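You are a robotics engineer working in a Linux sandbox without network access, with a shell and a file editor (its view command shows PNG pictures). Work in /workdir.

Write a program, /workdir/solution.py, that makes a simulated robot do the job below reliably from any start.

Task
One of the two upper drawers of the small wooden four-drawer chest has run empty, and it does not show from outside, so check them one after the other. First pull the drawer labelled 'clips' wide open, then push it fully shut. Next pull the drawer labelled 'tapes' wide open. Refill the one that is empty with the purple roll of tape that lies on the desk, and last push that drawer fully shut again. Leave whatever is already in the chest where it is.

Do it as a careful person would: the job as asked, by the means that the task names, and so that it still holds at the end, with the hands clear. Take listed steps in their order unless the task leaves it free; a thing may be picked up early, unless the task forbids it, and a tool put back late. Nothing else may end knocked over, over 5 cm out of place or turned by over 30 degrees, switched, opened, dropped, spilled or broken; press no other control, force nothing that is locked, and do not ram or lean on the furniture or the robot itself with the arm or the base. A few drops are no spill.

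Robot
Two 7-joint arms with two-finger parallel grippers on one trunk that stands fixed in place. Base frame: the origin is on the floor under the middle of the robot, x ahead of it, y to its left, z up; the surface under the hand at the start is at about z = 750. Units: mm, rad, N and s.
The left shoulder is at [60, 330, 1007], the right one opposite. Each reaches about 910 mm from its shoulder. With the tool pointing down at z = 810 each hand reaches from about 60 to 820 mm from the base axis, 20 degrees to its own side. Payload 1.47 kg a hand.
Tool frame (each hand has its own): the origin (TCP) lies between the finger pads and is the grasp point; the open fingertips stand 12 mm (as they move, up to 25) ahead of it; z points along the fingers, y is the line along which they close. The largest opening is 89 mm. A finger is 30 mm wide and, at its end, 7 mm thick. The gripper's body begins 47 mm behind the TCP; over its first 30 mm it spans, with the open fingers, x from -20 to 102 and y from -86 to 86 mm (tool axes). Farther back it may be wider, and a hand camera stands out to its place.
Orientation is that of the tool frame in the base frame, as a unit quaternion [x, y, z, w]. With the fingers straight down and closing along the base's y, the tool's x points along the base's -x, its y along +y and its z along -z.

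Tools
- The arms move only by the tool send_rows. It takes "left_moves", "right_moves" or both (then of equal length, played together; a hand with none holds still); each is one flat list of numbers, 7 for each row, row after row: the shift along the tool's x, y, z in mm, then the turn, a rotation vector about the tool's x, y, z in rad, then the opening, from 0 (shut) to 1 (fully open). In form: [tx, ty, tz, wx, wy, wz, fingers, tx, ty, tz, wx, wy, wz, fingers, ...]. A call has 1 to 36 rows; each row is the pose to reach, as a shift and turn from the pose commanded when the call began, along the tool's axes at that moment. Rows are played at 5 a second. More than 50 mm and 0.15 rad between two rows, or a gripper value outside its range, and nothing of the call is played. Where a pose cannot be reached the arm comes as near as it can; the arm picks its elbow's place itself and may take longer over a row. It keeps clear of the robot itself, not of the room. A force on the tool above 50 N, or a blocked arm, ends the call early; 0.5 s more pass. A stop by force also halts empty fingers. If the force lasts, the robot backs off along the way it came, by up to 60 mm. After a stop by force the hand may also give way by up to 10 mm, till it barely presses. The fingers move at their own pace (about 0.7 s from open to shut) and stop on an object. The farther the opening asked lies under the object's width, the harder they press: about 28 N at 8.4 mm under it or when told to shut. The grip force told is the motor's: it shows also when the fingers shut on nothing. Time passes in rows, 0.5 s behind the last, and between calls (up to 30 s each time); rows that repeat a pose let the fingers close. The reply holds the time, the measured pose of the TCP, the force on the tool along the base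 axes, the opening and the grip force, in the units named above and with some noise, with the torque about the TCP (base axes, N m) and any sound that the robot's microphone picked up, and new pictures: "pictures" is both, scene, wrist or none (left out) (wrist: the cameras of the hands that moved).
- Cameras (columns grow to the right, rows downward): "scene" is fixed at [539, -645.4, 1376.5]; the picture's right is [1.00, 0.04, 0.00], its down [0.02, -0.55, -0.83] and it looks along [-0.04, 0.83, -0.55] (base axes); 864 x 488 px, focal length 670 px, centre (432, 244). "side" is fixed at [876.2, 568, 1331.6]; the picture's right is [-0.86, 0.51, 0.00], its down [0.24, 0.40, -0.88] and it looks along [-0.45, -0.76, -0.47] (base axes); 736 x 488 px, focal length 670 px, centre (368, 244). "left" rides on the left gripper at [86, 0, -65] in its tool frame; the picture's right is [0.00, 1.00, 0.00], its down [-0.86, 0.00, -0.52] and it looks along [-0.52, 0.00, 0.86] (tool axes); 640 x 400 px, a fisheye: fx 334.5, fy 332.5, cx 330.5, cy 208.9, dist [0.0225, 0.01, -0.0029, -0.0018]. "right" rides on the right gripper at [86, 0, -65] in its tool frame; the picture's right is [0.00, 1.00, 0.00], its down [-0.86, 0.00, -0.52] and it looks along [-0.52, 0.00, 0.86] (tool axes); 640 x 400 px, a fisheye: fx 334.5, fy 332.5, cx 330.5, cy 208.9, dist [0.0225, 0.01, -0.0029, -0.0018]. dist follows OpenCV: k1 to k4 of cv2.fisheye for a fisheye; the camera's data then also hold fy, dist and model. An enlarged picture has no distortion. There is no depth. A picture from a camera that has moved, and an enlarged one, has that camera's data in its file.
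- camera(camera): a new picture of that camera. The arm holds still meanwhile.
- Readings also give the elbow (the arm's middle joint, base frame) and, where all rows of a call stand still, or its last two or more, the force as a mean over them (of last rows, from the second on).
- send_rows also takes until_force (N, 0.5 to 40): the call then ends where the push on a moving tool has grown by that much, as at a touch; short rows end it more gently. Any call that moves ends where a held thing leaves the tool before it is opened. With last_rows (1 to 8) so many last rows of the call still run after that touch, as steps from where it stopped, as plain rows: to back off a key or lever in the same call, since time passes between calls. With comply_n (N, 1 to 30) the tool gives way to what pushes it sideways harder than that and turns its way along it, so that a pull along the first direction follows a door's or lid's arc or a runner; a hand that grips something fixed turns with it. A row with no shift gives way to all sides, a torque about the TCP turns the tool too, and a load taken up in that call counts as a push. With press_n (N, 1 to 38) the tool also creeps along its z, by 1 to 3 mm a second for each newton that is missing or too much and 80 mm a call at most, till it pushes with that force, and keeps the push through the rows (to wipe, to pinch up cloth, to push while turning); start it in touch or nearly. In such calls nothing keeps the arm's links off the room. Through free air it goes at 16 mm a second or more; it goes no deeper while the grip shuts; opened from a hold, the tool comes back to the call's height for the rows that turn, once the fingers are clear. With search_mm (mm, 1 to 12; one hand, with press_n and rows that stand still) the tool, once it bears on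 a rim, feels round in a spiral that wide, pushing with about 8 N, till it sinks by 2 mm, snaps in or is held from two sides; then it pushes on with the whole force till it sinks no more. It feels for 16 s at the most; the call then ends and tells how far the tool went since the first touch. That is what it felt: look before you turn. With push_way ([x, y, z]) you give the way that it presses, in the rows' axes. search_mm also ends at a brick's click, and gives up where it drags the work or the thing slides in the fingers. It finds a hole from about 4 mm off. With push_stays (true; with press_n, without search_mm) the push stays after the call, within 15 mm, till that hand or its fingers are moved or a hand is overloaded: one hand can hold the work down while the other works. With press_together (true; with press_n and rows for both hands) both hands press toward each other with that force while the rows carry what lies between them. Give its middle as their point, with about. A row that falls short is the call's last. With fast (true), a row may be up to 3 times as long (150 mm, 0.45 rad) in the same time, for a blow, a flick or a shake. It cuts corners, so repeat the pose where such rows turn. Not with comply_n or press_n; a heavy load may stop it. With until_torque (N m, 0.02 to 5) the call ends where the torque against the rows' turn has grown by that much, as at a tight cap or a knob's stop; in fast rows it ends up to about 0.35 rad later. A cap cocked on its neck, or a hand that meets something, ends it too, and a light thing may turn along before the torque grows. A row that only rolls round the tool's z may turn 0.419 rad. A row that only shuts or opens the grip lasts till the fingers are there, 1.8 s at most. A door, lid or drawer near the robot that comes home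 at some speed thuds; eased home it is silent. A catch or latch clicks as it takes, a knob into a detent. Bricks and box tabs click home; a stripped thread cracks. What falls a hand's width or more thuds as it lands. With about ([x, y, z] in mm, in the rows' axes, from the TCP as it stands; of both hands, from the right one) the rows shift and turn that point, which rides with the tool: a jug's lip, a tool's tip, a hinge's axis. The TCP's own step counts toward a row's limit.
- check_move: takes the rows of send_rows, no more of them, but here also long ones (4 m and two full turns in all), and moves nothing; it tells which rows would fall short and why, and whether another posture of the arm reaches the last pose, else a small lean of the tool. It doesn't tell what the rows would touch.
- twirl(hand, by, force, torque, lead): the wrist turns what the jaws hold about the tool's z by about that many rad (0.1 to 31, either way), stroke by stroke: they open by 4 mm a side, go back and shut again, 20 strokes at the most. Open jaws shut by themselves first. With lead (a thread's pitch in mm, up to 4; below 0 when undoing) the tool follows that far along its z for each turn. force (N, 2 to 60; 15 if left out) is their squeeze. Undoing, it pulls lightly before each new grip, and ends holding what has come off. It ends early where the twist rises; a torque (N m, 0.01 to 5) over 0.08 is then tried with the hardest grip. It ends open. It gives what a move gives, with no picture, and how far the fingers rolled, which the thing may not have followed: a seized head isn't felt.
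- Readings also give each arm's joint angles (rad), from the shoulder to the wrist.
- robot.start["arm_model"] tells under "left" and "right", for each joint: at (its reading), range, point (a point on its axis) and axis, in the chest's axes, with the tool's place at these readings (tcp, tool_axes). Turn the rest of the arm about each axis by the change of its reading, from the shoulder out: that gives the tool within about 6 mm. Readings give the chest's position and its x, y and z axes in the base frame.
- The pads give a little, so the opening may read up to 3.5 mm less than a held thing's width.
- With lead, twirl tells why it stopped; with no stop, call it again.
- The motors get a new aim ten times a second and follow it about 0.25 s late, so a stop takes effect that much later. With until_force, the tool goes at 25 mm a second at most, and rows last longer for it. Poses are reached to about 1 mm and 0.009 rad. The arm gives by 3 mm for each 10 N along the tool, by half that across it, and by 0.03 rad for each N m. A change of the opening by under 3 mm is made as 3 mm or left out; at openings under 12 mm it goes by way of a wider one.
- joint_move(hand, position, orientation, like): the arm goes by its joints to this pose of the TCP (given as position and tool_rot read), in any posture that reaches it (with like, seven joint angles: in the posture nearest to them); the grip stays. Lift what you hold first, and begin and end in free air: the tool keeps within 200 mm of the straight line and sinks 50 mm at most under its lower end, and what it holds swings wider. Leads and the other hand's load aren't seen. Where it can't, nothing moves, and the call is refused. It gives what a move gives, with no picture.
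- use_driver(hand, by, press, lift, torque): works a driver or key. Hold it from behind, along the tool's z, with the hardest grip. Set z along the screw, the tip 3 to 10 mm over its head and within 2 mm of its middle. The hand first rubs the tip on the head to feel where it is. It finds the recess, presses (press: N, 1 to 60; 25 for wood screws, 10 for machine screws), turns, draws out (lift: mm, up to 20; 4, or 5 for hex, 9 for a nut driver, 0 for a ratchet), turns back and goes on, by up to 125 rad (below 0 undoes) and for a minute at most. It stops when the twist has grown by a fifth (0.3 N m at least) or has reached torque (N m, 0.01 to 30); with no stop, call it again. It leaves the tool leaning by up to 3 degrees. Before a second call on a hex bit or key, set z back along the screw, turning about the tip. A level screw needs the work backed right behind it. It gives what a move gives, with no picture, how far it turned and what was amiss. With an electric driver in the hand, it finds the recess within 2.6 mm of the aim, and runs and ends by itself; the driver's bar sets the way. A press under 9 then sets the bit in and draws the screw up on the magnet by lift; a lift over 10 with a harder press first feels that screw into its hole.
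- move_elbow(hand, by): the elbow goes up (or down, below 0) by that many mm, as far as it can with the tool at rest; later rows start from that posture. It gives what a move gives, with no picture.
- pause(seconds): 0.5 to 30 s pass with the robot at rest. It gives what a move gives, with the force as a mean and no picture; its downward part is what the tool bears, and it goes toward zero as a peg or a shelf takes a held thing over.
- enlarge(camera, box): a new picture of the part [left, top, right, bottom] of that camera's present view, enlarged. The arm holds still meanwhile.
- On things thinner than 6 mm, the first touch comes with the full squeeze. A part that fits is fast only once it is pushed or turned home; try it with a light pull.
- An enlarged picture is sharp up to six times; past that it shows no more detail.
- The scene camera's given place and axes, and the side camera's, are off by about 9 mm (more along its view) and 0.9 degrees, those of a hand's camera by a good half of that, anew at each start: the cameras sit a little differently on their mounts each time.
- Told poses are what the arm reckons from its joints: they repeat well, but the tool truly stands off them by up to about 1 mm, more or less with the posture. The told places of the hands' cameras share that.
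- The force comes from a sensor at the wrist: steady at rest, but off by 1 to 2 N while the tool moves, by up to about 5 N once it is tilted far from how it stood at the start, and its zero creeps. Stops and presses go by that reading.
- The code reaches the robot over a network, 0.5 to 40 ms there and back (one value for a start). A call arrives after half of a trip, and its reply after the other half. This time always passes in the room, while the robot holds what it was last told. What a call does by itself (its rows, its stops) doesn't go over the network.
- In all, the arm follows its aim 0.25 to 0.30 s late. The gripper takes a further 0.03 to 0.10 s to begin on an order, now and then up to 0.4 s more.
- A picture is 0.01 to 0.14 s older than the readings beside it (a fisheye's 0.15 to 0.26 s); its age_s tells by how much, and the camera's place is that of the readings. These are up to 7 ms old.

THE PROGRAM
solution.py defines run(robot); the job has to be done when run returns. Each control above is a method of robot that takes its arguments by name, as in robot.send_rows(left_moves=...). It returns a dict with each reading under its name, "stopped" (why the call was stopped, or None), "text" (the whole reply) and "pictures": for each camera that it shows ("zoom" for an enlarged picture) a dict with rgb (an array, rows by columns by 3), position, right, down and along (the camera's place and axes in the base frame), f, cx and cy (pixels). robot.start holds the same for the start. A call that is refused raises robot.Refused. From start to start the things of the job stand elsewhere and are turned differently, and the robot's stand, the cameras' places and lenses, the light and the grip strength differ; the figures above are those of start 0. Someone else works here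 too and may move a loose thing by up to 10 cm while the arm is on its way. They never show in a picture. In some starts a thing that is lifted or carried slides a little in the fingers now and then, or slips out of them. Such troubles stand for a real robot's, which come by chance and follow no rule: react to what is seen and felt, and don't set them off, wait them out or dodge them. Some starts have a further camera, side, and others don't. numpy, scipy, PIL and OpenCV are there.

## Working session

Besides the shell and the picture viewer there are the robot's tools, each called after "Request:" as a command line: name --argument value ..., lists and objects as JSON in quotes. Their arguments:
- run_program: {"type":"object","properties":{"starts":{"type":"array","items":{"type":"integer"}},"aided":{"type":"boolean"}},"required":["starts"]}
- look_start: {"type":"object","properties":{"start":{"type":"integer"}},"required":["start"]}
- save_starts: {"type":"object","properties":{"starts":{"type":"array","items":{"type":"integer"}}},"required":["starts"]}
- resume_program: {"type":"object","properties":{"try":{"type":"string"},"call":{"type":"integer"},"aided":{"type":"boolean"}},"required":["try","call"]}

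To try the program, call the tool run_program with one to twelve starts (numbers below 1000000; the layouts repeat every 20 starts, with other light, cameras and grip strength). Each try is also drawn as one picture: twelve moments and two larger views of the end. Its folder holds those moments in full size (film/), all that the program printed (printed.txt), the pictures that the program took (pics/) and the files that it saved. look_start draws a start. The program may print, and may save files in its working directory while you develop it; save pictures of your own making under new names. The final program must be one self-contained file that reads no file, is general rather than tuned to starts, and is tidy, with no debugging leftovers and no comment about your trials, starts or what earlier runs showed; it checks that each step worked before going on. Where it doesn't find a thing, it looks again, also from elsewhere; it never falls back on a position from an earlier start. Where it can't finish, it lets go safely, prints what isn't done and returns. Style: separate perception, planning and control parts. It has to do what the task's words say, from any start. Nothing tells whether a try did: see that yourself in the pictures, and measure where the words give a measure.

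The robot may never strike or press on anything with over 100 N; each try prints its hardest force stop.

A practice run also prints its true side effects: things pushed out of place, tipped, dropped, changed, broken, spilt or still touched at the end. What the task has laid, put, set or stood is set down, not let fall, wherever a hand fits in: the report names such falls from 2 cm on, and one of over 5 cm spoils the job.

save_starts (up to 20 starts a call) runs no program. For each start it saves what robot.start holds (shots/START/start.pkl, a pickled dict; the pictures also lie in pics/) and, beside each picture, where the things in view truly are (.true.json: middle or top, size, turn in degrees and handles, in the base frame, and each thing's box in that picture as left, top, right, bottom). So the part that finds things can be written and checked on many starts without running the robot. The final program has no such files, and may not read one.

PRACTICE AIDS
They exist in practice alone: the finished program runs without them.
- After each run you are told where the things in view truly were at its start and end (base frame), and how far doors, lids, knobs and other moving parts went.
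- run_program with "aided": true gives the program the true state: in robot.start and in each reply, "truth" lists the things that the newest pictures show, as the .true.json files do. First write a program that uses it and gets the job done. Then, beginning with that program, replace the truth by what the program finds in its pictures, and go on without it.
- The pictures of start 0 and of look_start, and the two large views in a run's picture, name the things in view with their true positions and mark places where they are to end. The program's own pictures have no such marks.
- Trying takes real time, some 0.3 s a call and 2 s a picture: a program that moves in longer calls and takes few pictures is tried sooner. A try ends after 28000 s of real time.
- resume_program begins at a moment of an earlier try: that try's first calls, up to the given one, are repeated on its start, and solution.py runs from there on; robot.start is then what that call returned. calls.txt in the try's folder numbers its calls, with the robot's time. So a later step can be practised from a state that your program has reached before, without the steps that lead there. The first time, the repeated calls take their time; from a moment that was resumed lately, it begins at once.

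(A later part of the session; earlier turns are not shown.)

```bash
cd /workdir && cat src/a_head.py src/b_perception.py
```

```text
"""Check the two upper drawers of a small chest and refill the empty one with a purple roll of tape.

The chest is so light that it slides before a drawer's stop can be felt, so every step is measured
and checked with the hand cameras.  Parts: perception (pictures to things), planning (things to
poses), control (poses to calls) and the job itself.  Units: mm, rad, N and s.
"""
import itertools
from contextlib import suppress
from dataclasses import dataclass, replace
from functools import cached_property

import cv2
import numpy as np
from scipy.ndimage import binary_erosion, gaussian_filter1d, median_filter
from scipy.optimize import least_squares
from scipy.spatial.transform import Rotation

UP = np.array([0.0, 0.0, 1.0])
DESK_HEIGHT = 750.0
ROW_TIME, ROW_TURN, ROWS_PER_CALL = 0.2, 0.13, 36

# The gripper, in tool axes.
FULL_OPENING = 89.0
FINGER_HALF_WIDTH = 15.0
FINGER_THICKNESS = 12.0
CAMERA_PLACE = np.array([86.0, 0.0, -65.0])
CAMERA_TILT = np.radians(31.0)
# Outline of a finger as its hand's camera sees it: two ends (x, y beyond the pad, z beyond the
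# tip), the way out of the finger, and the number of points.
FINGER_OUTLINE = (
    ((-10.0, 0.0, -0.8), (11.0, 0.0, -0.8), (0, -1, 0), 10),
    ((-14.5, 0.0, -5.0), (-14.5, 0.0, -28.0), (0, -1, 0), 10),
    ((15.0, 3.2, -1.3), (15.0, 6.0, -1.3), (0, 0, 1), 5),
    ((15.0, 7.2, -3.0), (15.0, 7.2, -13.0), (0, 1, 0), 6),
)

# The chest, in its own axes: the origin is at the foot of the middle of its front, x points into
# it, y to the left of someone who faces it, z up.
CHEST_SIZE = (120.0, 144.0, 99.0)
COLUMNS = (-34.3, 34.3)
DRAWER_HALF_WIDTH = 31.7
LOWER_ROW, UPPER_ROW = (4.5, 46.0), (51.9, 92.6)
DRAWER_TRAVEL = 90.0
DRAWER_FLOOR = 55.0
DRAWER_INNER_HALF_WIDTH = 28.5
DRAWER_FRONT_WALL = 4.0
KNOB_HEIGHTS = (21.0, 68.0)
KNOB_LENGTH = 16.0
KNOB_DIAMETER = 13.0

# The roll of tape.
ROLL_RADIUS = 21.4
ROLL_CORE_RADIUS = 16.7
ROLL_HEIGHT = 15.0


class Trouble(Exception):
    """A step could not be done."""


@dataclass(frozen=True)
class Pose:
    position: np.ndarray
    rotation: Rotation

    def to_base(self, points):
        return self.position + np.asarray(points, float) @ self.rotation.as_matrix().T

    def to_local(self, points):
        return (np.asarray(points, float) - self.position) @ self.rotation.as_matrix()

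    def shifted(self, shift):
        return Pose(self.position + shift, self.rotation)

    def at_height(self, z):
        return self.shifted((z - self.position[2]) * UP)


def separation(first, second):
    """The distance and the angle between two poses."""
    return np.linalg.norm(second.position - first.position), (first.rotation.inv() * second.rotation).magnitude()


def between(first, second, share):
    turn = (first.rotation.inv() * second.rotation).as_rotvec()
    return Pose(first.position + share * (second.position - first.position),
                first.rotation * Rotation.from_rotvec(share * turn))


def about_z(angle):
    return Rotation.from_rotvec(angle * UP)


def grid(*axes):
    """All combinations of the given values, one in each row."""
    return np.array(list(itertools.product(*axes)), float)


def raster(x, y, z):
    """An array of points from coordinates that broadcast against each other."""
    return np.stack(np.broadcast_arrays(x, y, z), axis=-1)


def tip_reach(opening):
    """How far the fingertips stand ahead of the TCP: they swing on 55 mm links."""
    return np.sqrt(55.0 ** 2 - (opening / 2 - 9.0) ** 2) - 29.9


def finger_boxes(opening):
    """Low and high corners of the two fingers, in tool axes."""
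    tip = tip_reach(opening)
    return np.array([[[-FINGER_HALF_WIDTH, y, tip - 60.0], [FINGER_HALF_WIDTH, y + FINGER_THICKNESS, tip]]
                     for y in (-opening / 2 - FINGER_THICKNESS, opening / 2)])


@dataclass(frozen=True)
class Chest:
    origin: np.ndarray
    yaw: float
    pulled: tuple = (0.0, 0.0)  # how far the upper drawer of each column stands out

    @cached_property
    def frame(self):
        return Pose(self.origin, about_z(self.yaw))

    @property
    def desk(self):
        return self.origin[2]

    def with_pulled(self, column, distance):
        return replace(self, pulled=tuple(distance if i == column else p for i, p in enumerate(self.pulled)))

    def drawer_boxes(self):
        """Low and high corners of what shows of the two upper, then the two lower drawers."""
        rows = [UPPER_ROW] * 2 + [LOWER_ROW] * 2
        return np.array([[[-out, y - DRAWER_HALF_WIDTH, row[0]], [0.0, y + DRAWER_HALF_WIDTH, row[1]]]
                         for out, y, row in zip(self.pulled + (0.0, 0.0), COLUMNS * 2, rows)])

    def knob_boxes(self):
        heights = [KNOB_HEIGHTS[1]] * 2 + [KNOB_HEIGHTS[0]] * 2
        r = KNOB_DIAMETER / 2
        return np.array([[[-out - KNOB_LENGTH, y - r, z - r], [-out, y + r, z + r]]
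                         for out, y, z in zip(self.pulled + (0.0, 0.0), COLUMNS * 2, heights)])

    def boxes(self):
        """All that is solid: the body, the knobs, and the front, floor and sides of the upper drawers."""
        depth, width, height = CHEST_SIZE
        boxes = [[[0.0, -width / 2, 0.0], [depth, width / 2, height]], *self.knob_boxes()]
        wall = DRAWER_HALF_WIDTH - DRAWER_INNER_HALF_WIDTH
        for (x, right, bottom), (_, left, top) in self.drawer_boxes()[:2]:
            boxes += [[[x, right, bottom], [x + DRAWER_FRONT_WALL, left, top]],
                      [[x, right, bottom], [0.0, left, DRAWER_FLOOR]],
                      [[x, right, bottom], [0.0, right + wall, top]],
                      [[x, left - wall, bottom], [0.0, left, top]]]
        return np.array(boxes)

    def holds(self, column, roll):
        """Whether the roll lies in that upper drawer, low enough for it to shut."""
        local = roll.seen_from(self.frame)
        x, y, _ = local.centre
        return (x > -self.pulled[column] and abs(y - COLUMNS[column]) < DRAWER_INNER_HALF_WIDTH
                and local.lowest > LOWER_ROW[1] and local.highest < UPPER_ROW[1] - 3.0)


@dataclass(frozen=True)
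class Roll:
    centre: np.ndarray
    axis: np.ndarray

    @property
    def basis(self):
        """Two directions across the axis, then the axis."""
        first = np.cross(self.axis, np.eye(3)[np.argmin(np.abs(self.axis))])
        first /= np.linalg.norm(first)
        return np.array([first, np.cross(self.axis, first), self.axis])

    @property
    def radial(self):
        """Directions from the axis, all the way round."""
        angles = np.linspace(0, 2 * np.pi, 60, endpoint=False)
        return np.stack([np.cos(angles), np.sin(angles)], axis=1) @ self.basis[:2]

    @property
    def tilt(self):
        return np.arccos(min(1.0, abs(self.axis[2])))

    @property
    def lowest(self):
        return self.centre[2] - ROLL_HEIGHT / 2 * np.cos(self.tilt) - ROLL_RADIUS * np.sin(self.tilt)

    @property
    def highest(self):
        return 2 * self.centre[2] - self.lowest

    def lies_flat_on(self, level):
        return self.tilt < np.radians(20.0) and abs(self.centre[2] - ROLL_HEIGHT / 2 - level) < 15.0

    def moved_by(self, frame):
        """A roll given in the frame's axes, in the base's."""
        return Roll(frame.to_base(self.centre), frame.rotation.apply(self.axis))

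    def seen_from(self, frame):
        return Roll(frame.to_local(self.centre), frame.rotation.inv().apply(self.axis))


# ----------------------------------------------------------------------------------------------
# Perception
# ----------------------------------------------------------------------------------------------

LEAST_ROLL_SCORE = 0.22
EMPTY_SHARE = 0.06


class View:
    """A picture with its camera.  mount corrects the told camera: a shift and a turn in its own axes."""

    def __init__(self, picture, mount=np.zeros(6)):
        self.picture = picture
        self.rgb = picture["rgb"]
        told = Rotation.from_matrix(np.array([picture[k] for k in ("right", "down", "along")], float).T)
        self.position = np.asarray(picture["position"], float) + told.apply(mount[:3])
        self.axes = (told * Rotation.from_rotvec(mount[3:])).as_matrix()
        self.focal = np.array([picture["f"], picture.get("fy", picture["f"])])
        self.centre = np.array([picture["cx"], picture["cy"]]) - 0.5
        self.fisheye = picture["dist"] if picture.get("model") == "fisheye" else None

    @cached_property
    def light(self):
        return self.rgb.astype(np.float32).mean(axis=2)

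    @cached_property
    def _log_colour(self):
        return np.log(self.rgb.astype(np.float32) + 20.0)

    @cached_property
    def warmth(self):
        """Yellow against blue, whatever the shading: high on wood and brass, low on the drawers."""
        return self._log_colour @ np.float32([0.5, 0.5, -1.0])

    @cached_property
    def purple(self):
        """Magenta against green, which a warm or cool light hardly changes; reds are left out."""
        red, green, blue = np.moveaxis(self._log_colour, 2, 0)
        return (red + blue) / 2 - green - np.maximum(red - blue - 0.3, 0.0) * 0.6

    def project(self, points):
        q = (np.asarray(points, float) - self.position) @ self.axes
        if self.fisheye is None:
            return q[..., :2] / np.maximum(q[..., 2:], 1e-3) * self.focal + self.centre
        radius = np.hypot(q[..., 0], q[..., 1]) + 1e-9
        angle = np.minimum(np.arctan2(radius, q[..., 2]), 1.4)
        bent = angle * np.polyval([*self.fisheye[::-1], 1.0], angle ** 2)
        return q[..., :2] * (bent / radius)[..., None] * self.focal + self.centre

    def contains(self, pixels, margin=2.0):
        size = np.array(self.rgb.shape[1::-1])
        return np.all((pixels >= margin) & (pixels <= size - 1 - margin), axis=-1)

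    @cached_property
    def fingers(self):
        """Mask of a hand camera's own fingers: the dark patches that touch the picture's lower edge."""
        if self.fisheye is None:
            return np.zeros(self.light.shape, np.float32)
        dark = cv2.GaussianBlur(self.light, (0, 0), 1.0) < 0.45 * np.median(self.light)
        dark[:self.light.shape[0] * 11 // 20] = False
        _, labels = cv2.connectedComponents(cv2.morphologyEx(dark.astype(np.uint8), cv2.MORPH_OPEN, np.ones((5, 5))))
        mask = np.isin(labels, labels[-1][labels[-1] > 0])
        return cv2.dilate(mask.astype(np.float32), np.ones((5, 5)))

    def shows(self, points):
        pixels = self.project(points)
        return self.contains(pixels) & (sample(self.fingers, pixels) < 0.5)

    def read(self, channel, points):
        return sample(channel, self.project(points))

    def behind(self, boxes, frame, points):
        """Which points are hidden by boxes that are given in this frame."""
        return rays_hit(boxes, frame.to_local(self.position), frame.to_local(points), 0.99)

    def onto_level(self, points, height):
        """Where the lines of sight through these points meet a level plane."""
        sight = points - self.position
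        return self.position + sight * (height - self.position[2]) / sight[..., 2:]


def best_of(findings):
    """Of pairs of a thing and its score, the one with the highest score."""
    return max(findings, key=lambda finding: finding[1])


def sample(channel, pixels):
    """The channel's values at pixels given in an array of any shape."""
    flat = np.asarray(pixels, np.float32).reshape(-1, 2)
    padded = np.pad(flat, ((0, -len(flat) % 1024), (0, 0))).reshape(-1, 1024, 2)
    values = cv2.remap(channel, padded, None, cv2.INTER_LINEAR, borderMode=cv2.BORDER_REPLICATE)
    return values.ravel()[:len(flat)].reshape(np.shape(pixels)[:-1])


def rays_hit(boxes, eye, targets, limit):
    """For each target, whether the ray from the eye meets a box within limit times the target's distance."""
    direction = targets - eye
    direction = np.where(np.abs(direction) < 1e-9, 1e-9, direction)
    crossings = (boxes - eye) / direction[..., None, None, :]
    enter, leave = crossings.min(axis=-2).max(axis=-1), crossings.max(axis=-2).min(axis=-1)
    return np.any((enter <= leave) & (enter < limit) & (leave > 0), axis=-1)


def pixel_normals(view, points, tangents, outward):
    """Unit vectors in the picture across the edges at these points, on the outward side."""
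    pixels = view.project(points)
    along = view.project(points + 0.5 * tangents) - pixels
    normals = along[:, ::-1] * [-1, 1] / (np.linalg.norm(along, axis=1, keepdims=True) + 1e-9)
    return normals * np.sign(np.sum((view.project(points + 0.5 * outward) - pixels) * normals, axis=1))[:, None]


def contrast(channel, pixels, normals, reach):
    """Mean rise of the channel across an outline; pixels may hold many outlines."""
    return (sample(channel, pixels + reach * normals) - sample(channel, pixels - reach * normals)).mean(axis=-1)


def fit_outline(channel, outline, guess, spread, least_slope, reaches=(6, 4, 3, 2)):
    """Fit a model's outline to the places where the channel rises most steeply.

    outline(parameters) gives a function from parameters to pixels, and the normals there.  spread
    is how far each parameter may be from the guess.  Returns the parameters and the share of the
    outline that lies on an edge.
    """
    parameters, support = np.array(guess, float), 0.0
    for reach in reaches:
        locate, normals = outline(parameters)
        if len(normals) < 12:
            return parameters, 0.0
        pixels = locate(parameters)
        steps = np.arange(-reach - 3, reach + 3.01, 0.25)
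        profiles = sample(channel, pixels[:, None] + steps[:, None] * normals[:, None])
        slopes = 4 * gaussian_filter1d(profiles, 3.0, axis=1, order=1) * (np.abs(steps) <= reach)
        edges = pixels + steps[slopes.argmax(axis=1), None] * normals
        found = slopes.max(axis=1) > least_slope

        def misses(trial):
            return np.sum((locate(trial) - edges) * normals, axis=1)[found]

        parameters = least_squares(lambda trial: np.r_[misses(trial), (trial - guess) / spread], parameters,
                                   loss="soft_l1", f_scale=0.7, x_scale=spread).x
        support = np.sum(np.abs(misses(parameters)) < 1.2) / len(found)
    return parameters, support


def calibrate_mount(picture, tool, opening):
    """Find how a hand camera truly sits from the outline of its open fingers; returns mount and support."""
    points, tangents, outward = [], [], []
    for sign, (start, end, out, count) in itertools.product((-1, 1), FINGER_OUTLINE):
        mirror = np.array([1, sign, 1])
        points.append((np.linspace(start, end, count) + [0, opening / 2, tip_reach(opening)]) * mirror)
        tangents.append(np.tile(np.subtract(end, start) * mirror / 10, (count, 1)))
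        outward.append(np.tile(out * mirror, (count, 1)))
    points = tool.to_base(np.concatenate(points))
    told = View(picture)
    normals = pixel_normals(told, points, *(tool.rotation.apply(np.concatenate(v)) for v in (tangents, outward)))
    light = told.light / np.float32(np.median(told.light))
< truncated lines 362-398 >
...pe)
        if score[i, j] > best[1]:
            best = Chest(plane[rim + i, rim + j], yaw), float(score[i, j])
    return best


def drawer_outline(view, chest):
    """Visible points on the outlines of the four drawers: box index, place in the box (0 to 1), normals."""
    eye = chest.frame.to_local(view.position)
    boxes = chest.drawer_boxes()
    index, places, tangents, outward = [], [], [], []
    for number, box in enumerate(boxes):
        for along, ends in itertools.product(range(3), itertools.product((0, 1), repeat=2)):
            sides = [axis for axis in range(3) if axis != along]
            facing = [(eye[axis] - box[end, axis]) * (2 * end - 1) > 0 for axis, end in zip(sides, ends)]
            if facing[0] == facing[1]:
                continue
            for share in np.linspace(0.08, 0.92, int((box[1, along] - box[0, along]) / 4)):
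                place, out = np.full(3, share), np.zeros(3)
                place[sides], out[sides] = ends, 2 * np.array(ends) - 1
                index.append(number)
                places.append(place)
                tangents.append(np.eye(3)[along])
                outward.append(out)
    index, places, tangents, outward = map(np.array, (index, places, tangents, outward))
    local = boxes[index, 0] + places * (boxes[index, 1] - boxes[index, 0])
    across = np.cross(tangents, local - eye)
    across *= (np.sign(np.sum(across * outward, axis=1)) / np.linalg.norm(across, axis=1))[:, None]
    knobs = chest.knob_boxes() + np.array([[-1.5], [1.5]])
    hidden = rays_hit(chest.boxes(), eye, local, 0.99) | rays_hit(knobs, eye, local, np.inf)
    hidden |= rays_hit(boxes, eye, local + 1.2 * across, np.inf)
    points = chest.frame.to_base(local)
    keep = ~hidden & view.shows(points)
    turn = chest.frame.rotation
    normals = pixel_normals(view, points, turn.apply(tangents), turn.apply(across))
    return index[keep], places[keep], normals[keep]


def outline_points(chest, index, places):
    boxes = chest.drawer_boxes()[index]
    return chest.frame.to_base(boxes[:, 0] + places * (boxes[:, 1] - boxes[:, 0]))


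def measure_pulled(view, chest, column):
    """Roughly how far an upper drawer stands out: the extent that best explains what is pale."""
    eye = chest.frame.to_local(view.position)
    low, high = chest.with_pulled(column, DRAWER_TRAVEL + 8).drawer_boxes()[column]
    xs, ys, zs = (np.arange(a, b, 1.5) for a, b in zip(low, high))
    targets = np.concatenate([grid(xs, ys, [low[2]]), grid(xs, [low[1], high[1]], zs)])
    targets = targets[view.shows(chest.frame.to_base(targets))]
    front = chest.frame.to_base(grid([0], np.linspace(-90, 90, 40), np.linspace(-15, 110, 30)))
    threshold = np.mean(np.percentile(view.read(view.warmth, front), [12, 75]))
    paleness = np.clip(threshold - view.read(view.warmth, chest.frame.to_base(targets)), -0.15, 0.15)
    distances = np.arange(0.0, DRAWER_TRAVEL + 7, 2.0)
    scores = [paleness[rays_hit(chest.with_pulled(column, d).drawer_boxes(), eye, targets, np.inf)].sum()
              for d in distances]
    return distances[np.argmax(scores)]


def refine_chest(view, chest, columns=(), spread=(5.0, 5.0, 5.0, 0.05)):
    """Fit the chest's place, and how far the drawers of these columns stand out; returns it and the support."""
    def rebuilt(parameters):
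        result = Chest(parameters[:3], parameters[3], chest.pulled)
        for column, distance in zip(columns, parameters[4:]):
            result = result.with_pulled(column, distance)
        return result

    def outline(parameters):
        model = rebuilt(np.r_[parameters[:4], np.maximum(parameters[4:], 0.0)])
        index, places, normals = drawer_outline(view, model)
        return lambda trial: view.project(outline_points(rebuilt(trial), index, places)), normals

    for column in columns:
        chest = chest.with_pulled(column, measure_pulled(view, chest, column))
    guess = np.r_[chest.origin, chest.yaw, [chest.pulled[column] for column in columns]]
    parameters, support = fit_outline(view.warmth, outline, guess, np.r_[spread, [5.0] * len(columns)],
                                      least_slope=0.03, reaches=(10, 7, 4, 3, 2))
    return rebuilt(np.r_[parameters[:4], np.maximum(parameters[4:], 0.0)]), support


def find_chest(view, last, columns):
    """The chest in a close view, sought first where it last stood; or None."""
    chest, support = refine_chest(view, last, columns)
    if support < 0.7:
        found, score = search_chest(view, last.desk)
        if score > 0.5:
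            chest, support = refine_chest(view, found, (0, 1))
    return chest if support >= 0.7 else None


def still_stands(view, chest):
    """Whether the view shows the chest and its drawers where they were last measured."""
    seen, support = refine_chest(view, chest)
    return support > 0.45 and np.linalg.norm((seen.origin - chest.origin)[:2]) < 7.0


def word_shape(word):
    """Where along a lower-case word (0 to 1) its strokes rise above and hang below the small letters."""
    widths = np.array([0.6 if letter in "fijlt" else 1.0 for letter in word])
    stems = (np.cumsum(widths) - widths + 0.3) / widths.sum()
    return np.array([stems[[letter in group for letter in word]].mean() for group in ("bdfhklt", "gjpqy")])


def label_shape(view, chest, column):
    """word_shape of the ink on the label of an upper drawer, or None where no word is seen."""
    ys, zs = COLUMNS[column] + np.arange(27, -27, -0.2), np.arange(UPPER_ROW[1] - 3, KNOB_HEIGHTS[1] + 6, -0.2)
    patch = view.read(view.light, chest.frame.to_base(raster(0.0, ys, zs[:, None])))
    darkness = 1 - cv2.GaussianBlur(patch, (0, 0), 0.8) / cv2.morphologyEx(patch, cv2.MORPH_CLOSE, np.ones((15, 15)))
    ink = darkness > max(0.25, 0.5 * darkness.max())
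    if ink.sum() < 200:
        return None
    rows, cols = np.nonzero(ink)
    left, right = np.percentile(cols, [0.5, 99.5])
    band = np.nonzero(ink.sum(axis=1) > 0.5 * ink.sum(axis=1).max())[0]
    margin = 0.25 * (band[-1] - band[0])
    parts = cols[rows < band[0] - margin], cols[rows > band[-1] + margin]
    if min(map(len, parts)) < 5:
        return None
    return np.array([(np.median(part) - left) / (right - left) for part in parts])


def read_labels(view, chest, words):
    """The column of each of the two words, or None where the labels can't be told apart."""
    shapes = [label_shape(view, chest, column) for column in (0, 1)]
    if any(shape is None for shape in shapes):
        return None
    costs = {order: sum(np.abs(shapes[column] - word_shape(word)).sum() for word, column in zip(words, order))
             for order in ((0, 1), (1, 0))}
    best, other = sorted(costs, key=costs.get)
    return dict(zip(words, best)) if costs[other] - costs[best] > 0.15 else None


def filled_share(view, chest, column):
    """The share of an open drawer's floor that stands out from the plain lining in colour or detail."""
    half = DRAWER_INNER_HALF_WIDTH - 4
    xs, ys = np.arange(DRAWER_FRONT_WALL + 2, 100, 0.5) - chest.pulled[column], np.arange(-half, half, 0.5)
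    floor = raster(xs[:, None], COLUMNS[column] + ys, DRAWER_FLOOR)
    eye = chest.frame.to_local(view.position)
    at_rim = floor + (eye - floor) * (UPPER_ROW[1] + 2 - DRAWER_FLOOR) / (eye[2] - DRAWER_FLOOR)
    floor = floor[(at_rim[:, 0, 0] > xs[0]) & (at_rim[:, 0, 0] < -5)]
    light, warmth, purple = (cv2.GaussianBlur(view.read(channel, chest.frame.to_base(floor)), (0, 0), 1.2)
                             for channel in (np.log(view.light + 20), view.warmth, view.purple))
    odd = np.abs(light - median_filter(light, 21, mode="nearest")) > 0.13
    odd |= np.hypot(warmth - np.median(warmth), purple - np.median(purple)) > 0.16
    return float(odd.mean())


def search_roll(view, level):
    """The place on a level surface that looks most like the purple roll; returns it and the score."""
    step = 2.0
    xs, ys = np.arange(150, 950, step), np.arange(-650, 750, step)
    plane = raster(xs[:, None], ys, level + 0.75 * ROLL_HEIGHT)
    seen = view.shows(plane)
    purple = np.clip((view.read(view.purple, plane) - 0.02) / 0.1, 0.0, 1.0) * seen
    offsets = np.arange(-24, 25) * step
    radius = np.hypot(offsets[:, None], offsets)
    ring = (radius > ROLL_CORE_RADIUS - 1) & (radius < ROLL_RADIUS + 1)
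    around = (radius > ROLL_RADIUS + 12) & (radius < 48)
    score = cv2.filter2D(purple.astype(np.float32), -1, ring / ring.sum() - 2 * around / around.sum())
    i, j = np.unravel_index(score.argmax(), score.shape)
    return Roll(np.r_[plane[i, j, :2], level + ROLL_HEIGHT / 2], UP), float(score[i, j])


def match_roll(view, chest, near, level):
    """The roll that rests on this level, tilted in any way, and best covers the purple seen toward a point.

    Returns it and how well the two overlap (0 to 1).
    """
    middle = view.onto_level(near, level + ROLL_HEIGHT)
    offsets = np.arange(-60.0, 61.0)
    plane = middle + raster(offsets, offsets[:, None], 0.0)
    purple = view.read(view.purple, plane) > 0.06
    seen = view.shows(plane) & ~view.behind(chest.boxes(), chest.frame, plane)
    leanings = grid(np.radians([42, 58, 74, 90]), np.radians(np.arange(0, 360, 15)))
    best = (Roll(middle, UP), 0.0)
    for axis in [UP, *Rotation.from_euler("yz", leanings).apply(UP)]:
        roll = Roll(view.onto_level(near, level - Roll(np.zeros(3), axis).lowest), axis)
        top = np.sign((view.position - roll.centre) @ axis) * ROLL_HEIGHT / 2 * axis
        wall = ROLL_RADIUS * roll.radial
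        shape = np.zeros((91, 91), np.float32)
        for points, value in ((np.r_[wall + top, wall - top], 1.0), (ROLL_CORE_RADIUS * roll.radial + top, 0.0)):
            corners = (view.onto_level(roll.centre + points, middle[2]) - middle)[:, :2] + len(shape) // 2
            cv2.fillConvexPoly(shape, cv2.convexHull(np.rint(corners).astype(np.int32)), value)
        hit, missed = (cv2.filter2D(np.float32(seen & mask), -1, shape, borderType=cv2.BORDER_CONSTANT)
                       for mask in (purple, ~purple))
        overlap = hit / (missed + purple.sum() + 1.0)
        i, j = np.unravel_index(overlap.argmax(), overlap.shape)
        if overlap[i, j] > best[1]:
            best = Roll(roll.centre + plane[i, j] - middle, axis), float(overlap[i, j])
    return best


def refine_roll(view, roll, hidden, spread=(8.0, 8.0, 4.0, 0.1, 0.1)):
    """Fit the roll's place and axis to what shows of its outline and its core; returns it and the support."""
    basis, radial = roll.basis, roll.radial

    def turn(parameters):
        return Rotation.from_rotvec(parameters[3:] @ basis[:2])

    def outline(parameters):
        eye = turn(parameters).inv().apply(view.position - parameters[:3])
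        top = np.sign(eye @ roll.axis) * ROLL_HEIGHT / 2 * roll.axis
        wall_shows = radial @ eye > ROLL_RADIUS
        rim = ROLL_RADIUS * radial + np.where(wall_shows[:, None], -top, top)
        local = np.concatenate([rim, ROLL_CORE_RADIUS * radial + top])
        inward = turn(parameters).apply(np.concatenate([-radial, radial]))
        points = parameters[:3] + turn(parameters).apply(local)
        normals = pixel_normals(view, points, np.cross(inward, turn(parameters).apply(roll.axis)), inward)
        keep = view.contains(view.project(points), 4.0) & ~hidden(points)
        keep[len(rim):] &= abs(eye @ roll.axis) > 0.25 * np.linalg.norm(eye)  # edge on, the core doesn't show
        return lambda trial: view.project(trial[:3] + turn(trial).apply(local[keep])), normals[keep]

    guess = np.r_[roll.centre, 0, 0]
    locate, normals = outline(guess)
    if len(normals) < 12:
        return roll, 0.0
    shifts = grid(*[np.arange(-12, 12.1, 1.0)] * 2) @ view.axes[:, :2].T
    scores = contrast(view.purple, np.array([locate(guess + np.r_[shift, 0, 0]) for shift in shifts]), normals, 3.0)
    guess[:3] += shifts[scores.argmax()]
    parameters, support = fit_outline(view.purple, outline, guess, np.array(spread), least_slope=0.012)
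    return Roll(parameters[:3], turn(parameters).apply(roll.axis)), support


def find_roll(view, chest):
    """The roll in a close view, however it lies on the desk, in an open drawer or on its rim; or None."""
    levels = chest.desk + np.array([0.0, DRAWER_FLOOR, UPPER_ROW[1]])
    near, _ = best_of(search_roll(view, level) for level in levels)
    roll, overlap = best_of(match_roll(view, chest, near.centre, level) for level in levels)
    roll, support = refine_roll(view, roll, lambda points: view.behind(chest.boxes(), chest.frame, points))
    if overlap < 0.5 or support < 0.4:
        return None
    for level in levels:
        if roll.lies_flat_on(level):
            return Roll(view.onto_level(roll.centre, level + ROLL_HEIGHT / 2), UP)
    return roll


def see_roll_by_fingers(view, roll, tool, opening):
    """refine_roll for a roll that stands between the fingers, which hide a part of it."""
    boxes = finger_boxes(opening) + np.array([[-1.0], [1.0]])
    eye = tool.to_local(view.position)
    return refine_roll(view, roll, lambda points: rays_hit(boxes, eye, tool.to_local(points), np.inf),
                       spread=(6.0, 6.0, 6.0, 0.3, 0.3))


class DeskMap:
    """Where the desk top is bare, as the newest view of each place has shown it."""
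    STEP = 3.0

    def __init__(self):
        self.plane = raster(np.arange(150, 1050, self.STEP), np.arange(-700, 800, self.STEP)[:, None], DESK_HEIGHT)
        self.bare = np.zeros(self.plane.shape[:2], bool)
        self.distances = np.zeros(self.bare.shape, np.float32)

    def update(self, view, roll=None):
        """Take in a view whose middle is mostly desk; the roll, if given, doesn't count as clutter."""
        aim = view.onto_level(view.position + view.axes[:, 2], DESK_HEIGHT)
        off_middle = np.linalg.norm(self.plane - aim, axis=-1)
        seen = binary_erosion(view.shows(self.plane), iterations=3) & (off_middle < 400.0)
        warmth = cv2.GaussianBlur(view.read(view.warmth, self.plane), (0, 0), 0.7)
        edges = cv2.morphologyEx(view.read(np.log(view.light + 20), self.plane), cv2.MORPH_GRADIENT, np.ones((3, 3)))
        bare = (np.abs(warmth - np.median(warmth[seen & (off_middle < 150.0)])) < 0.3) & (edges < 0.18)
        if roll is not None:
            reach = np.array([ROLL_RADIUS, ROLL_RADIUS, ROLL_HEIGHT / 2]) + 12.0
            bare |= rays_hit(np.array([[roll.centre - reach, roll.centre + reach]]), view.position, self.plane, np.inf)
        self.bare[seen] = bare[seen]
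        _, patches = cv2.connectedComponents(self.bare.astype(np.uint8), connectivity=4)
        desk = self.bare & (patches == np.bincount(patches[self.bare], minlength=1).argmax())
        self.distances = self.STEP * cv2.distanceTransform(desk.astype(np.uint8), cv2.DIST_L2, 5)

    def room(self, points):
        """How far these places are from whatever is not bare desk top."""
        return sample(self.distances, (points[..., :2] - self.plane[0, 0, :2]) / self.STEP)
```

```bash
cd /workdir && sed -n 150,200p src/b_perception.py; cat src/c_planning.py
```

```text
        points.append((np.linspace(start, end, count) + [0, opening / 2, tip_reach(opening)]) * mirror)
        tangents.append(np.tile(np.subtract(end, start) * mirror / 10, (count, 1)))
        outward.append(np.tile(out * mirror, (count, 1)))
    points = tool.to_base(np.concatenate(points))
    told = View(picture)
    normals = pixel_normals(told, points, *(tool.rotation.apply(np.concatenate(v)) for v in (tangents, outward)))
    light = told.light / np.float32(np.median(told.light))

    shifts = grid(np.arange(-15, 15.1, 1.0), np.arange(-15, 15.1, 1.0), np.arange(-24, 24.1, 3.0))
    scores = contrast(np.minimum(light, 0.7), told.project(points - (shifts @ told.axes.T)[:, None]), normals, 3.0)
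    guess = np.r_[shifts[scores.argmax()], 0, 0, 0]
    spread = np.array([8, 8, 8, 0.003, 0.003, 0.008])
    return fit_outline(light, lambda _: (lambda mount: View(picture, mount).project(points), normals),
                       guess, spread, least_slope=0.04)


def search_chest(view, desk):
    """The place on the desk that looks most like the shut chest; returns it and the correlation."""
    pale = np.concatenate([grid([0], y + np.array([-26, -16, 16, 26]), np.linspace(*row, 5)[1:4])
                           for y in COLUMNS for row in (LOWER_ROW, UPPER_ROW)])
    across = np.linspace(-60, 60, 7)
    shelf = (LOWER_ROW[1] + UPPER_ROW[0]) / 2
    wood = np.concatenate([grid([0], [-73, 0, 73], np.unique(pale[:, 2])), grid([0], across, [shelf]),
                           grid([4, 30], across, [CHEST_SIZE[2]]), grid([-8], across, [0])])
    points = np.concatenate([pale, wood])
    template = np.r_[-np.ones(len(pale)), np.ones(len(wood))]

    step, rim = 3.0, 32
    xs, ys = np.arange(250, 1050, step), np.arange(-700, 700, step)
    plane = raster(xs[:, None], ys, desk)
    layers = {z: (view.read(view.warmth, plane + z * UP), view.shows(plane + z * UP).astype(np.float32))
              for z in np.unique(points[:, 2])}
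    best = (None, 0.0)
    for yaw in np.radians(np.arange(-56, 57, 7)):
        sums = np.zeros((5, len(xs) - 2 * rim, len(ys) - 2 * rim), np.float32)
        for (i, j, _), z, sign in zip(np.rint(about_z(yaw).apply(points) / step).astype(int), points[:, 2], template):
            value, seen = (layer[rim + i:i - rim, rim + j:j - rim] for layer in layers[z])
            sums += np.stack([seen, seen * sign, seen * value, seen * value * sign, seen * value ** 2])
        count = np.maximum(sums[0], 1)
        mean_sign, mean, product, square = sums[1:] / count
        score = (product - mean * mean_sign) / np.sqrt((square - mean ** 2 + 0.003) * (1.001 - mean_sign ** 2))
        score *= np.minimum(count / (0.8 * len(points)), 1.0)
        score *= (plane[rim:-rim, rim:-rim] - view.position) @ about_z(yaw).apply([1, 0, 0]) > 50
        i, j = np.unravel_index(score.argmax(), score.shape)
        if score[i, j] > best[1]:
            best = Chest(plane[rim + i, rim + j], yaw), float(score[i, j])
    return best


def drawer_outline(view, chest):
    """Visible points on the outlines of the four drawers: box index, place in the box (0 to 1), normals."""
# ----------------------------------------------------------------------------------------------
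# Planning
# ----------------------------------------------------------------------------------------------

CLEAR_HEIGHT = 135.0  # of the TCP over the desk: the hand and the roll in it then pass over the chest
CARRY_LIFT = 35.0
SWING_HEIGHT = 340.0
UPRIGHT_REACH = 705.0  # from the shoulder, measured level, with the fingers straight down
KNOB_PITCH = np.radians(25.0)
KNOB_GRIP_BACK, KNOB_TOUCH_BACK = 27.0, 39.0  # from a drawer's front to the TCP
KNOB_OPENING, ROLL_OPENING, NARROW_OPENING, RELEASE_OPENING = 31.0, 66.0, 52.0, 47.0
DRAWER_MIDDLE = 48.0  # from an open drawer's front to where the fingers have most room in it


@dataclass(frozen=True)
class Grasp:
    pose: Pose
    opening: float


@dataclass(frozen=True)
class Delivery:
    """How the roll is taken, and how the hand enters the drawer: its heading, its lean, and from how far aside."""
    grasp: Grasp
    heading: float
    lean: float
    aside: float


def tool_rotation(heading, pitch=0.0):
    """Fingers down, then swung forward by pitch; the hand's camera trails and looks along the heading."""
    return about_z(heading) * Rotation.from_rotvec([0.0, np.pi - pitch, 0.0])


def bearing(start, end):
    return np.arctan2(end[1] - start[1], end[0] - start[0])


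def heading_of(pose):
    left = pose.rotation.apply([0, 1, 0])
    return np.arctan2(-left[0], left[1])


def viewpoint(target, distance, elevation, heading):
    """The tool pose from which the hand's camera looks at the target."""
    rotation = tool_rotation(heading, np.pi / 2 - elevation - CAMERA_TILT)
    sight = about_z(heading).apply([np.cos(elevation), 0.0, -np.sin(elevation)])
    return Pose(target - distance * sight - rotation.apply(CAMERA_PLACE), rotation)


def front_viewpoint(chest):
    return viewpoint(chest.frame.to_base([0, 0, 50]), 190.0, np.radians(36.0), chest.yaw)


def inside_viewpoint(chest, column):
    return viewpoint(chest.frame.to_base([5, COLUMNS[column], 90]), 200.0, np.radians(47.0), chest.yaw)


def roll_viewpoints(centre, shoulder):
    """Poses that look at the roll: from nearly above it, then from nearer to the shoulder."""
    heading = bearing(shoulder, centre) + np.sign(shoulder[1]) * 0.3
    return [viewpoint(centre, distance, np.radians(elevation), heading)
            for distance, elevation in ((228, 59), (260, 45), (330, 38))]


def high_pose(shoulder, ahead, inward, turn, pitch=0.0):
    """A pose high over the desk, given from the shoulder; inward and turn are mirrored for the two arms."""
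    side = np.sign(shoulder[1])
    position = [shoulder[0] + ahead, shoulder[1] - side * inward, DESK_HEIGHT + SWING_HEIGHT]
    return Pose(np.array(position), tool_rotation(side * turn, pitch))


def rest_pose(shoulder):
    return high_pose(shoulder, 240, -230, 1.4)


def survey_poses(shoulder):
    """Poses from which one hand's camera sees its share of the desk."""
    return [high_pose(shoulder, *place) for place in ((380, 190, 0.0), (520, 150, 0.0, 0.1), (460, 0, 0.6))]


def usual_posture(shoulder, pose):
    """Joint angles near which the arm has its elbow up and room to turn its wrist outward."""
    side = np.sign(shoulder[1])
    inward = -side * bearing(shoulder, pose.position)
    wrist = (inward + side * heading_of(pose)) % (2 * np.pi) - np.pi
    return [inward + 0.3, -0.1, -0.3, 1.9, 0.0, 1.4, wrist]


def knob_pose(chest, column, back):
    """The tool at an upper drawer's knob, with its TCP so far back from the drawer's front."""
    place = [-chest.pulled[column] - back, COLUMNS[column], KNOB_HEIGHTS[1] + 7.0]
    return Pose(chest.frame.to_base(place), tool_rotation(chest.yaw, KNOB_PITCH))


def route(start, goal, level):
    """Way points that cross the desk no lower than the level."""
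    return [start.at_height(max(start.position[2], level)), goal.at_height(max(goal.position[2], level)), goal]


def glide(start, goal, count=18):
    """Way points along a straight line that begins and ends gently."""
    return [between(start, goal, share ** 2 * (3 - 2 * share)) for share in np.linspace(0, 1, count + 1)[1:]]


def backed_off(pose, distance):
    return Pose(pose.to_base([0, 0, -distance]), pose.rotation)


def hand_points(opening):
    """Points all over the fingers, their links, the gripper's body and its camera, in tool axes."""
    fingers = [(*box, 6.0) for box in finger_boxes(opening)]
    rest = [([-20, -opening / 2 - 41, -90], [20, opening / 2 + 41, -35], 12.0), ([-38, -55, -135], [38, 55, -47], 12.0),
            ([65, -20, -100], [105, 20, -47], 12.0), ([-70, -30, -135], [-38, 30, -85], 12.0)]
    return np.concatenate([grid(*[np.linspace(a, b, int((b - a) / step) + 2) for a, b in zip(low, high)])
                           for low, high, step in fingers + rest])


def loaded_hand_points(opening):
    """hand_points and the rim of a roll between the fingertips."""
    roll = Roll(np.array([0.0, 0.0, tip_reach(2 * ROLL_RADIUS)]), UP)
    return np.concatenate([hand_points(opening), roll.centre + ROLL_RADIUS * roll.radial])


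def distance_to(chest, points):
    local, boxes = chest.frame.to_local(points)[:, None], chest.boxes()
    return np.linalg.norm(np.maximum(np.maximum(boxes[:, 0] - local, local - boxes[:, 1]), 0.0), axis=-1).min()


def clearance(pose, points, chest):
    """How near these points of the hand come to the chest on the way to a pose along the fingers."""
    return min(distance_to(chest, backed_off(pose, back).to_base(points)) for back in np.arange(0, 111, 22))


def grasp_pose(roll, heading, lean=0.0):
    """The tool astride the roll, with the fingertips past its middle but clear of what it rests on."""
    rotation = tool_rotation(heading, lean)
    tips = max(roll.centre[2] - 9.0, roll.lowest + 4.5 + FINGER_HALF_WIDTH * np.sin(lean))
    return Pose(np.r_[roll.centre[:2], tips] - rotation.apply([0, 0, tip_reach(2 * ROLL_RADIUS)]), rotation)


def cheapest_first(options):
    return [option for _, option in sorted(options, key=lambda entry: entry[0])]


def plan_grasps(roll, chest, shoulder, desk_map=None, lean=0.0):
    """Grasps of a roll that lies flat on the desk, clear of the chest; those with most room come first."""
    side = np.sign(shoulder[1])
    outward = bearing(shoulder, roll.centre)
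    wanted = outward if lean else chest.yaw + side * np.pi / 3
    points = loaded_hand_points(ROLL_OPENING)
    feet = grid([-FINGER_HALF_WIDTH, 0, FINGER_HALF_WIDTH], np.array([-1, 1]) * (ROLL_OPENING / 2 + 4), [20])
    options = []
    for heading in outward + side * np.radians(np.arange(15, 180, 15)):
        pose = grasp_pose(roll, heading, lean)
        if clearance(pose, points, chest) > 6.0:
            room = 15.0 if desk_map is None else min(desk_map.room(pose.to_base(feet)).min(), 15.0)
            options.append((abs(heading - wanted) - room, Grasp(pose, ROLL_OPENING)))
    return cheapest_first(options)


def plan_tight_grasps(roll, chest, shoulder):
    """Grasps across a roll that is tilted or caught on the chest; those with most room come first."""
    points = hand_points(NARROW_OPENING)
    options = []
    for heading in chest.yaw + np.sign(shoulder[1]) * np.radians(np.arange(0, 180, 10)):
        centred = grasp_pose(roll, heading)
        askew = abs(centred.rotation.apply([0, 1, 0]) @ roll.axis)
        for shift in grid([-9, -6, -3, 0, 3, 6, 9], [-2, 0, 2], [0]) if askew < 0.25 else ():
            pose = Pose(centred.to_base(shift), centred.rotation)
            room = clearance(pose, points, chest)
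            if room > 0.5:
                cost = 10.0 * askew + 0.2 * np.linalg.norm(shift) - min(room, 4.0)
                options.append((cost, Grasp(pose, NARROW_OPENING)))
    return cheapest_first(options)


def within_reach(shoulder, point, margin=0.0):
    return np.linalg.norm((point - shoulder)[:2]) < UPRIGHT_REACH - margin


def is_handy(roll, chest, shoulder, margin):
    """Whether that arm can take the roll with its fingers straight down, whichever drawer is open."""
    opened = replace(chest, pulled=(DRAWER_TRAVEL + margin,) * 2)
    return (roll.lies_flat_on(chest.desk) and within_reach(shoulder, roll.centre, 2 * margin)
            and bool(plan_grasps(roll, opened, shoulder)))


def parking_spots(roll, chest, desk_map, carrier, worker):
    """Other free places on the desk, nearest first, where the carrier can leave the roll handy for the worker."""
    shifts = grid(*[np.arange(-300, 301, 20.0)] * 2, [0])
    lengths = np.linalg.norm(shifts, axis=1)
    for spot in np.r_[roll.centre[:2], chest.desk] + shifts[np.argsort(lengths)][np.sort(lengths) > 50.0]:
        if (desk_map.room(spot) > ROLL_OPENING / 2 + 16.0 and within_reach(carrier, spot, 20.0)
                and is_handy(Roll(spot + ROLL_HEIGHT / 2 * UP, UP), chest, worker, 45.0)):
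            yield spot


def setting_pose(rotation, held, foot):
    """The tool pose that holds the roll over the foot, with its lowest point just clear of it."""
    turned = held.moved_by(Pose(np.zeros(3), rotation))
    return Pose(foot - np.r_[turned.centre[:2], turned.lowest - 1.5], rotation)


def levelling_rotation(pose, roll):
    """The tool's rotation, leaned where needed so that the roll in it will tip flat when it is let go."""
    upper_end = roll.axis * np.sign(roll.axis @ (UP + pose.rotation.apply([0.1, 0, 0])))
    turn = np.cross(upper_end, UP)
    lean = np.clip(roll.tilt - np.radians(50.0), 0.0, np.radians(35.0))
    return Rotation.from_rotvec(lean * turn / (np.linalg.norm(turn) + 1e-9)) * pose.rotation


def plan_moves(roll, chest, desk_map, carrier, worker):
    """Ways to lay the roll flat and handy somewhere else: a grasp, the spot and the tool's pose there."""
    if roll.lies_flat_on(chest.desk):
        grasps = [grasp for lean in (0.0, 0.35) for grasp in plan_grasps(roll, chest, carrier, desk_map, lean)]
    else:
        grasps = plan_tight_grasps(roll, chest, carrier)[:10]
    points = hand_points(RELEASE_OPENING)
    for spot in itertools.islice(parking_spots(roll, chest, desk_map, carrier, worker), 4 if grasps else 0):
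        for grasp in grasps:
            parked = setting_pose(levelling_rotation(grasp.pose, roll), roll.seen_from(grasp.pose), spot)
            if clearance(parked, points, chest) > 10.0:
                yield grasp, spot, parked


def plan_deliveries(roll, chest, column, desk_map, shoulder):
    """Ways to take a roll from the desk into an open drawer, the fingers closing along the drawer."""
    heading = chest.yaw + np.sign(shoulder[1]) * np.pi / 2
    near_side = np.copysign(60.0, chest.frame.to_local(roll.centre)[1] - COLUMNS[column])
    grasps = plan_grasps(roll, chest, shoulder, desk_map) if roll.lies_flat_on(chest.desk) else []
    return [Delivery(grasp, heading, lean, aside)
            for grasp, lean, aside in itertools.product(grasps, (0.0, 0.08, 0.16), (near_side, 0.0))]


def entry_route(chest, column, held, delivery):
    """Way points beside an open drawer, over it, just over its rim, and with the held roll on its floor.

    They cross a side wall squarely: a roll that falls on it can be taken again along the drawer.
    """
    foot = chest.frame.to_base([DRAWER_MIDDLE - chest.pulled[column], COLUMNS[column], DRAWER_FLOOR])
    leaning = Rotation.from_rotvec(chest.frame.rotation.apply([0, -delivery.lean, 0]))
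    inside = setting_pose(leaning * tool_rotation(delivery.heading), held, foot)
    over = inside.at_height(chest.desk + CLEAR_HEIGHT)
    beside = over.shifted(chest.frame.rotation.apply([0, delivery.aside, 0]))
    return [beside, over, inside.shifted((UPPER_ROW[1] + 7.0 - DRAWER_FLOOR) * UP), inside]


def carry_route(start, goal, chest, desk_map):
    """Way points to the goal: low over bare desk, and higher from where the chest or clutter comes near."""
    points = loaded_hand_points(2 * ROLL_RADIUS)
    low = [between(start, goal, share).at_height(start.position[2]) for share in np.linspace(0, 1, 30)]
    for pose, following in zip(low, low[1:]):
        if distance_to(chest, following.to_base(points)) < 15.0 or desk_map.room(following.position) < 30.0:
            return [pose, *route(pose, goal, chest.desk + CLEAR_HEIGHT)]
    return [low[-1], goal]
```

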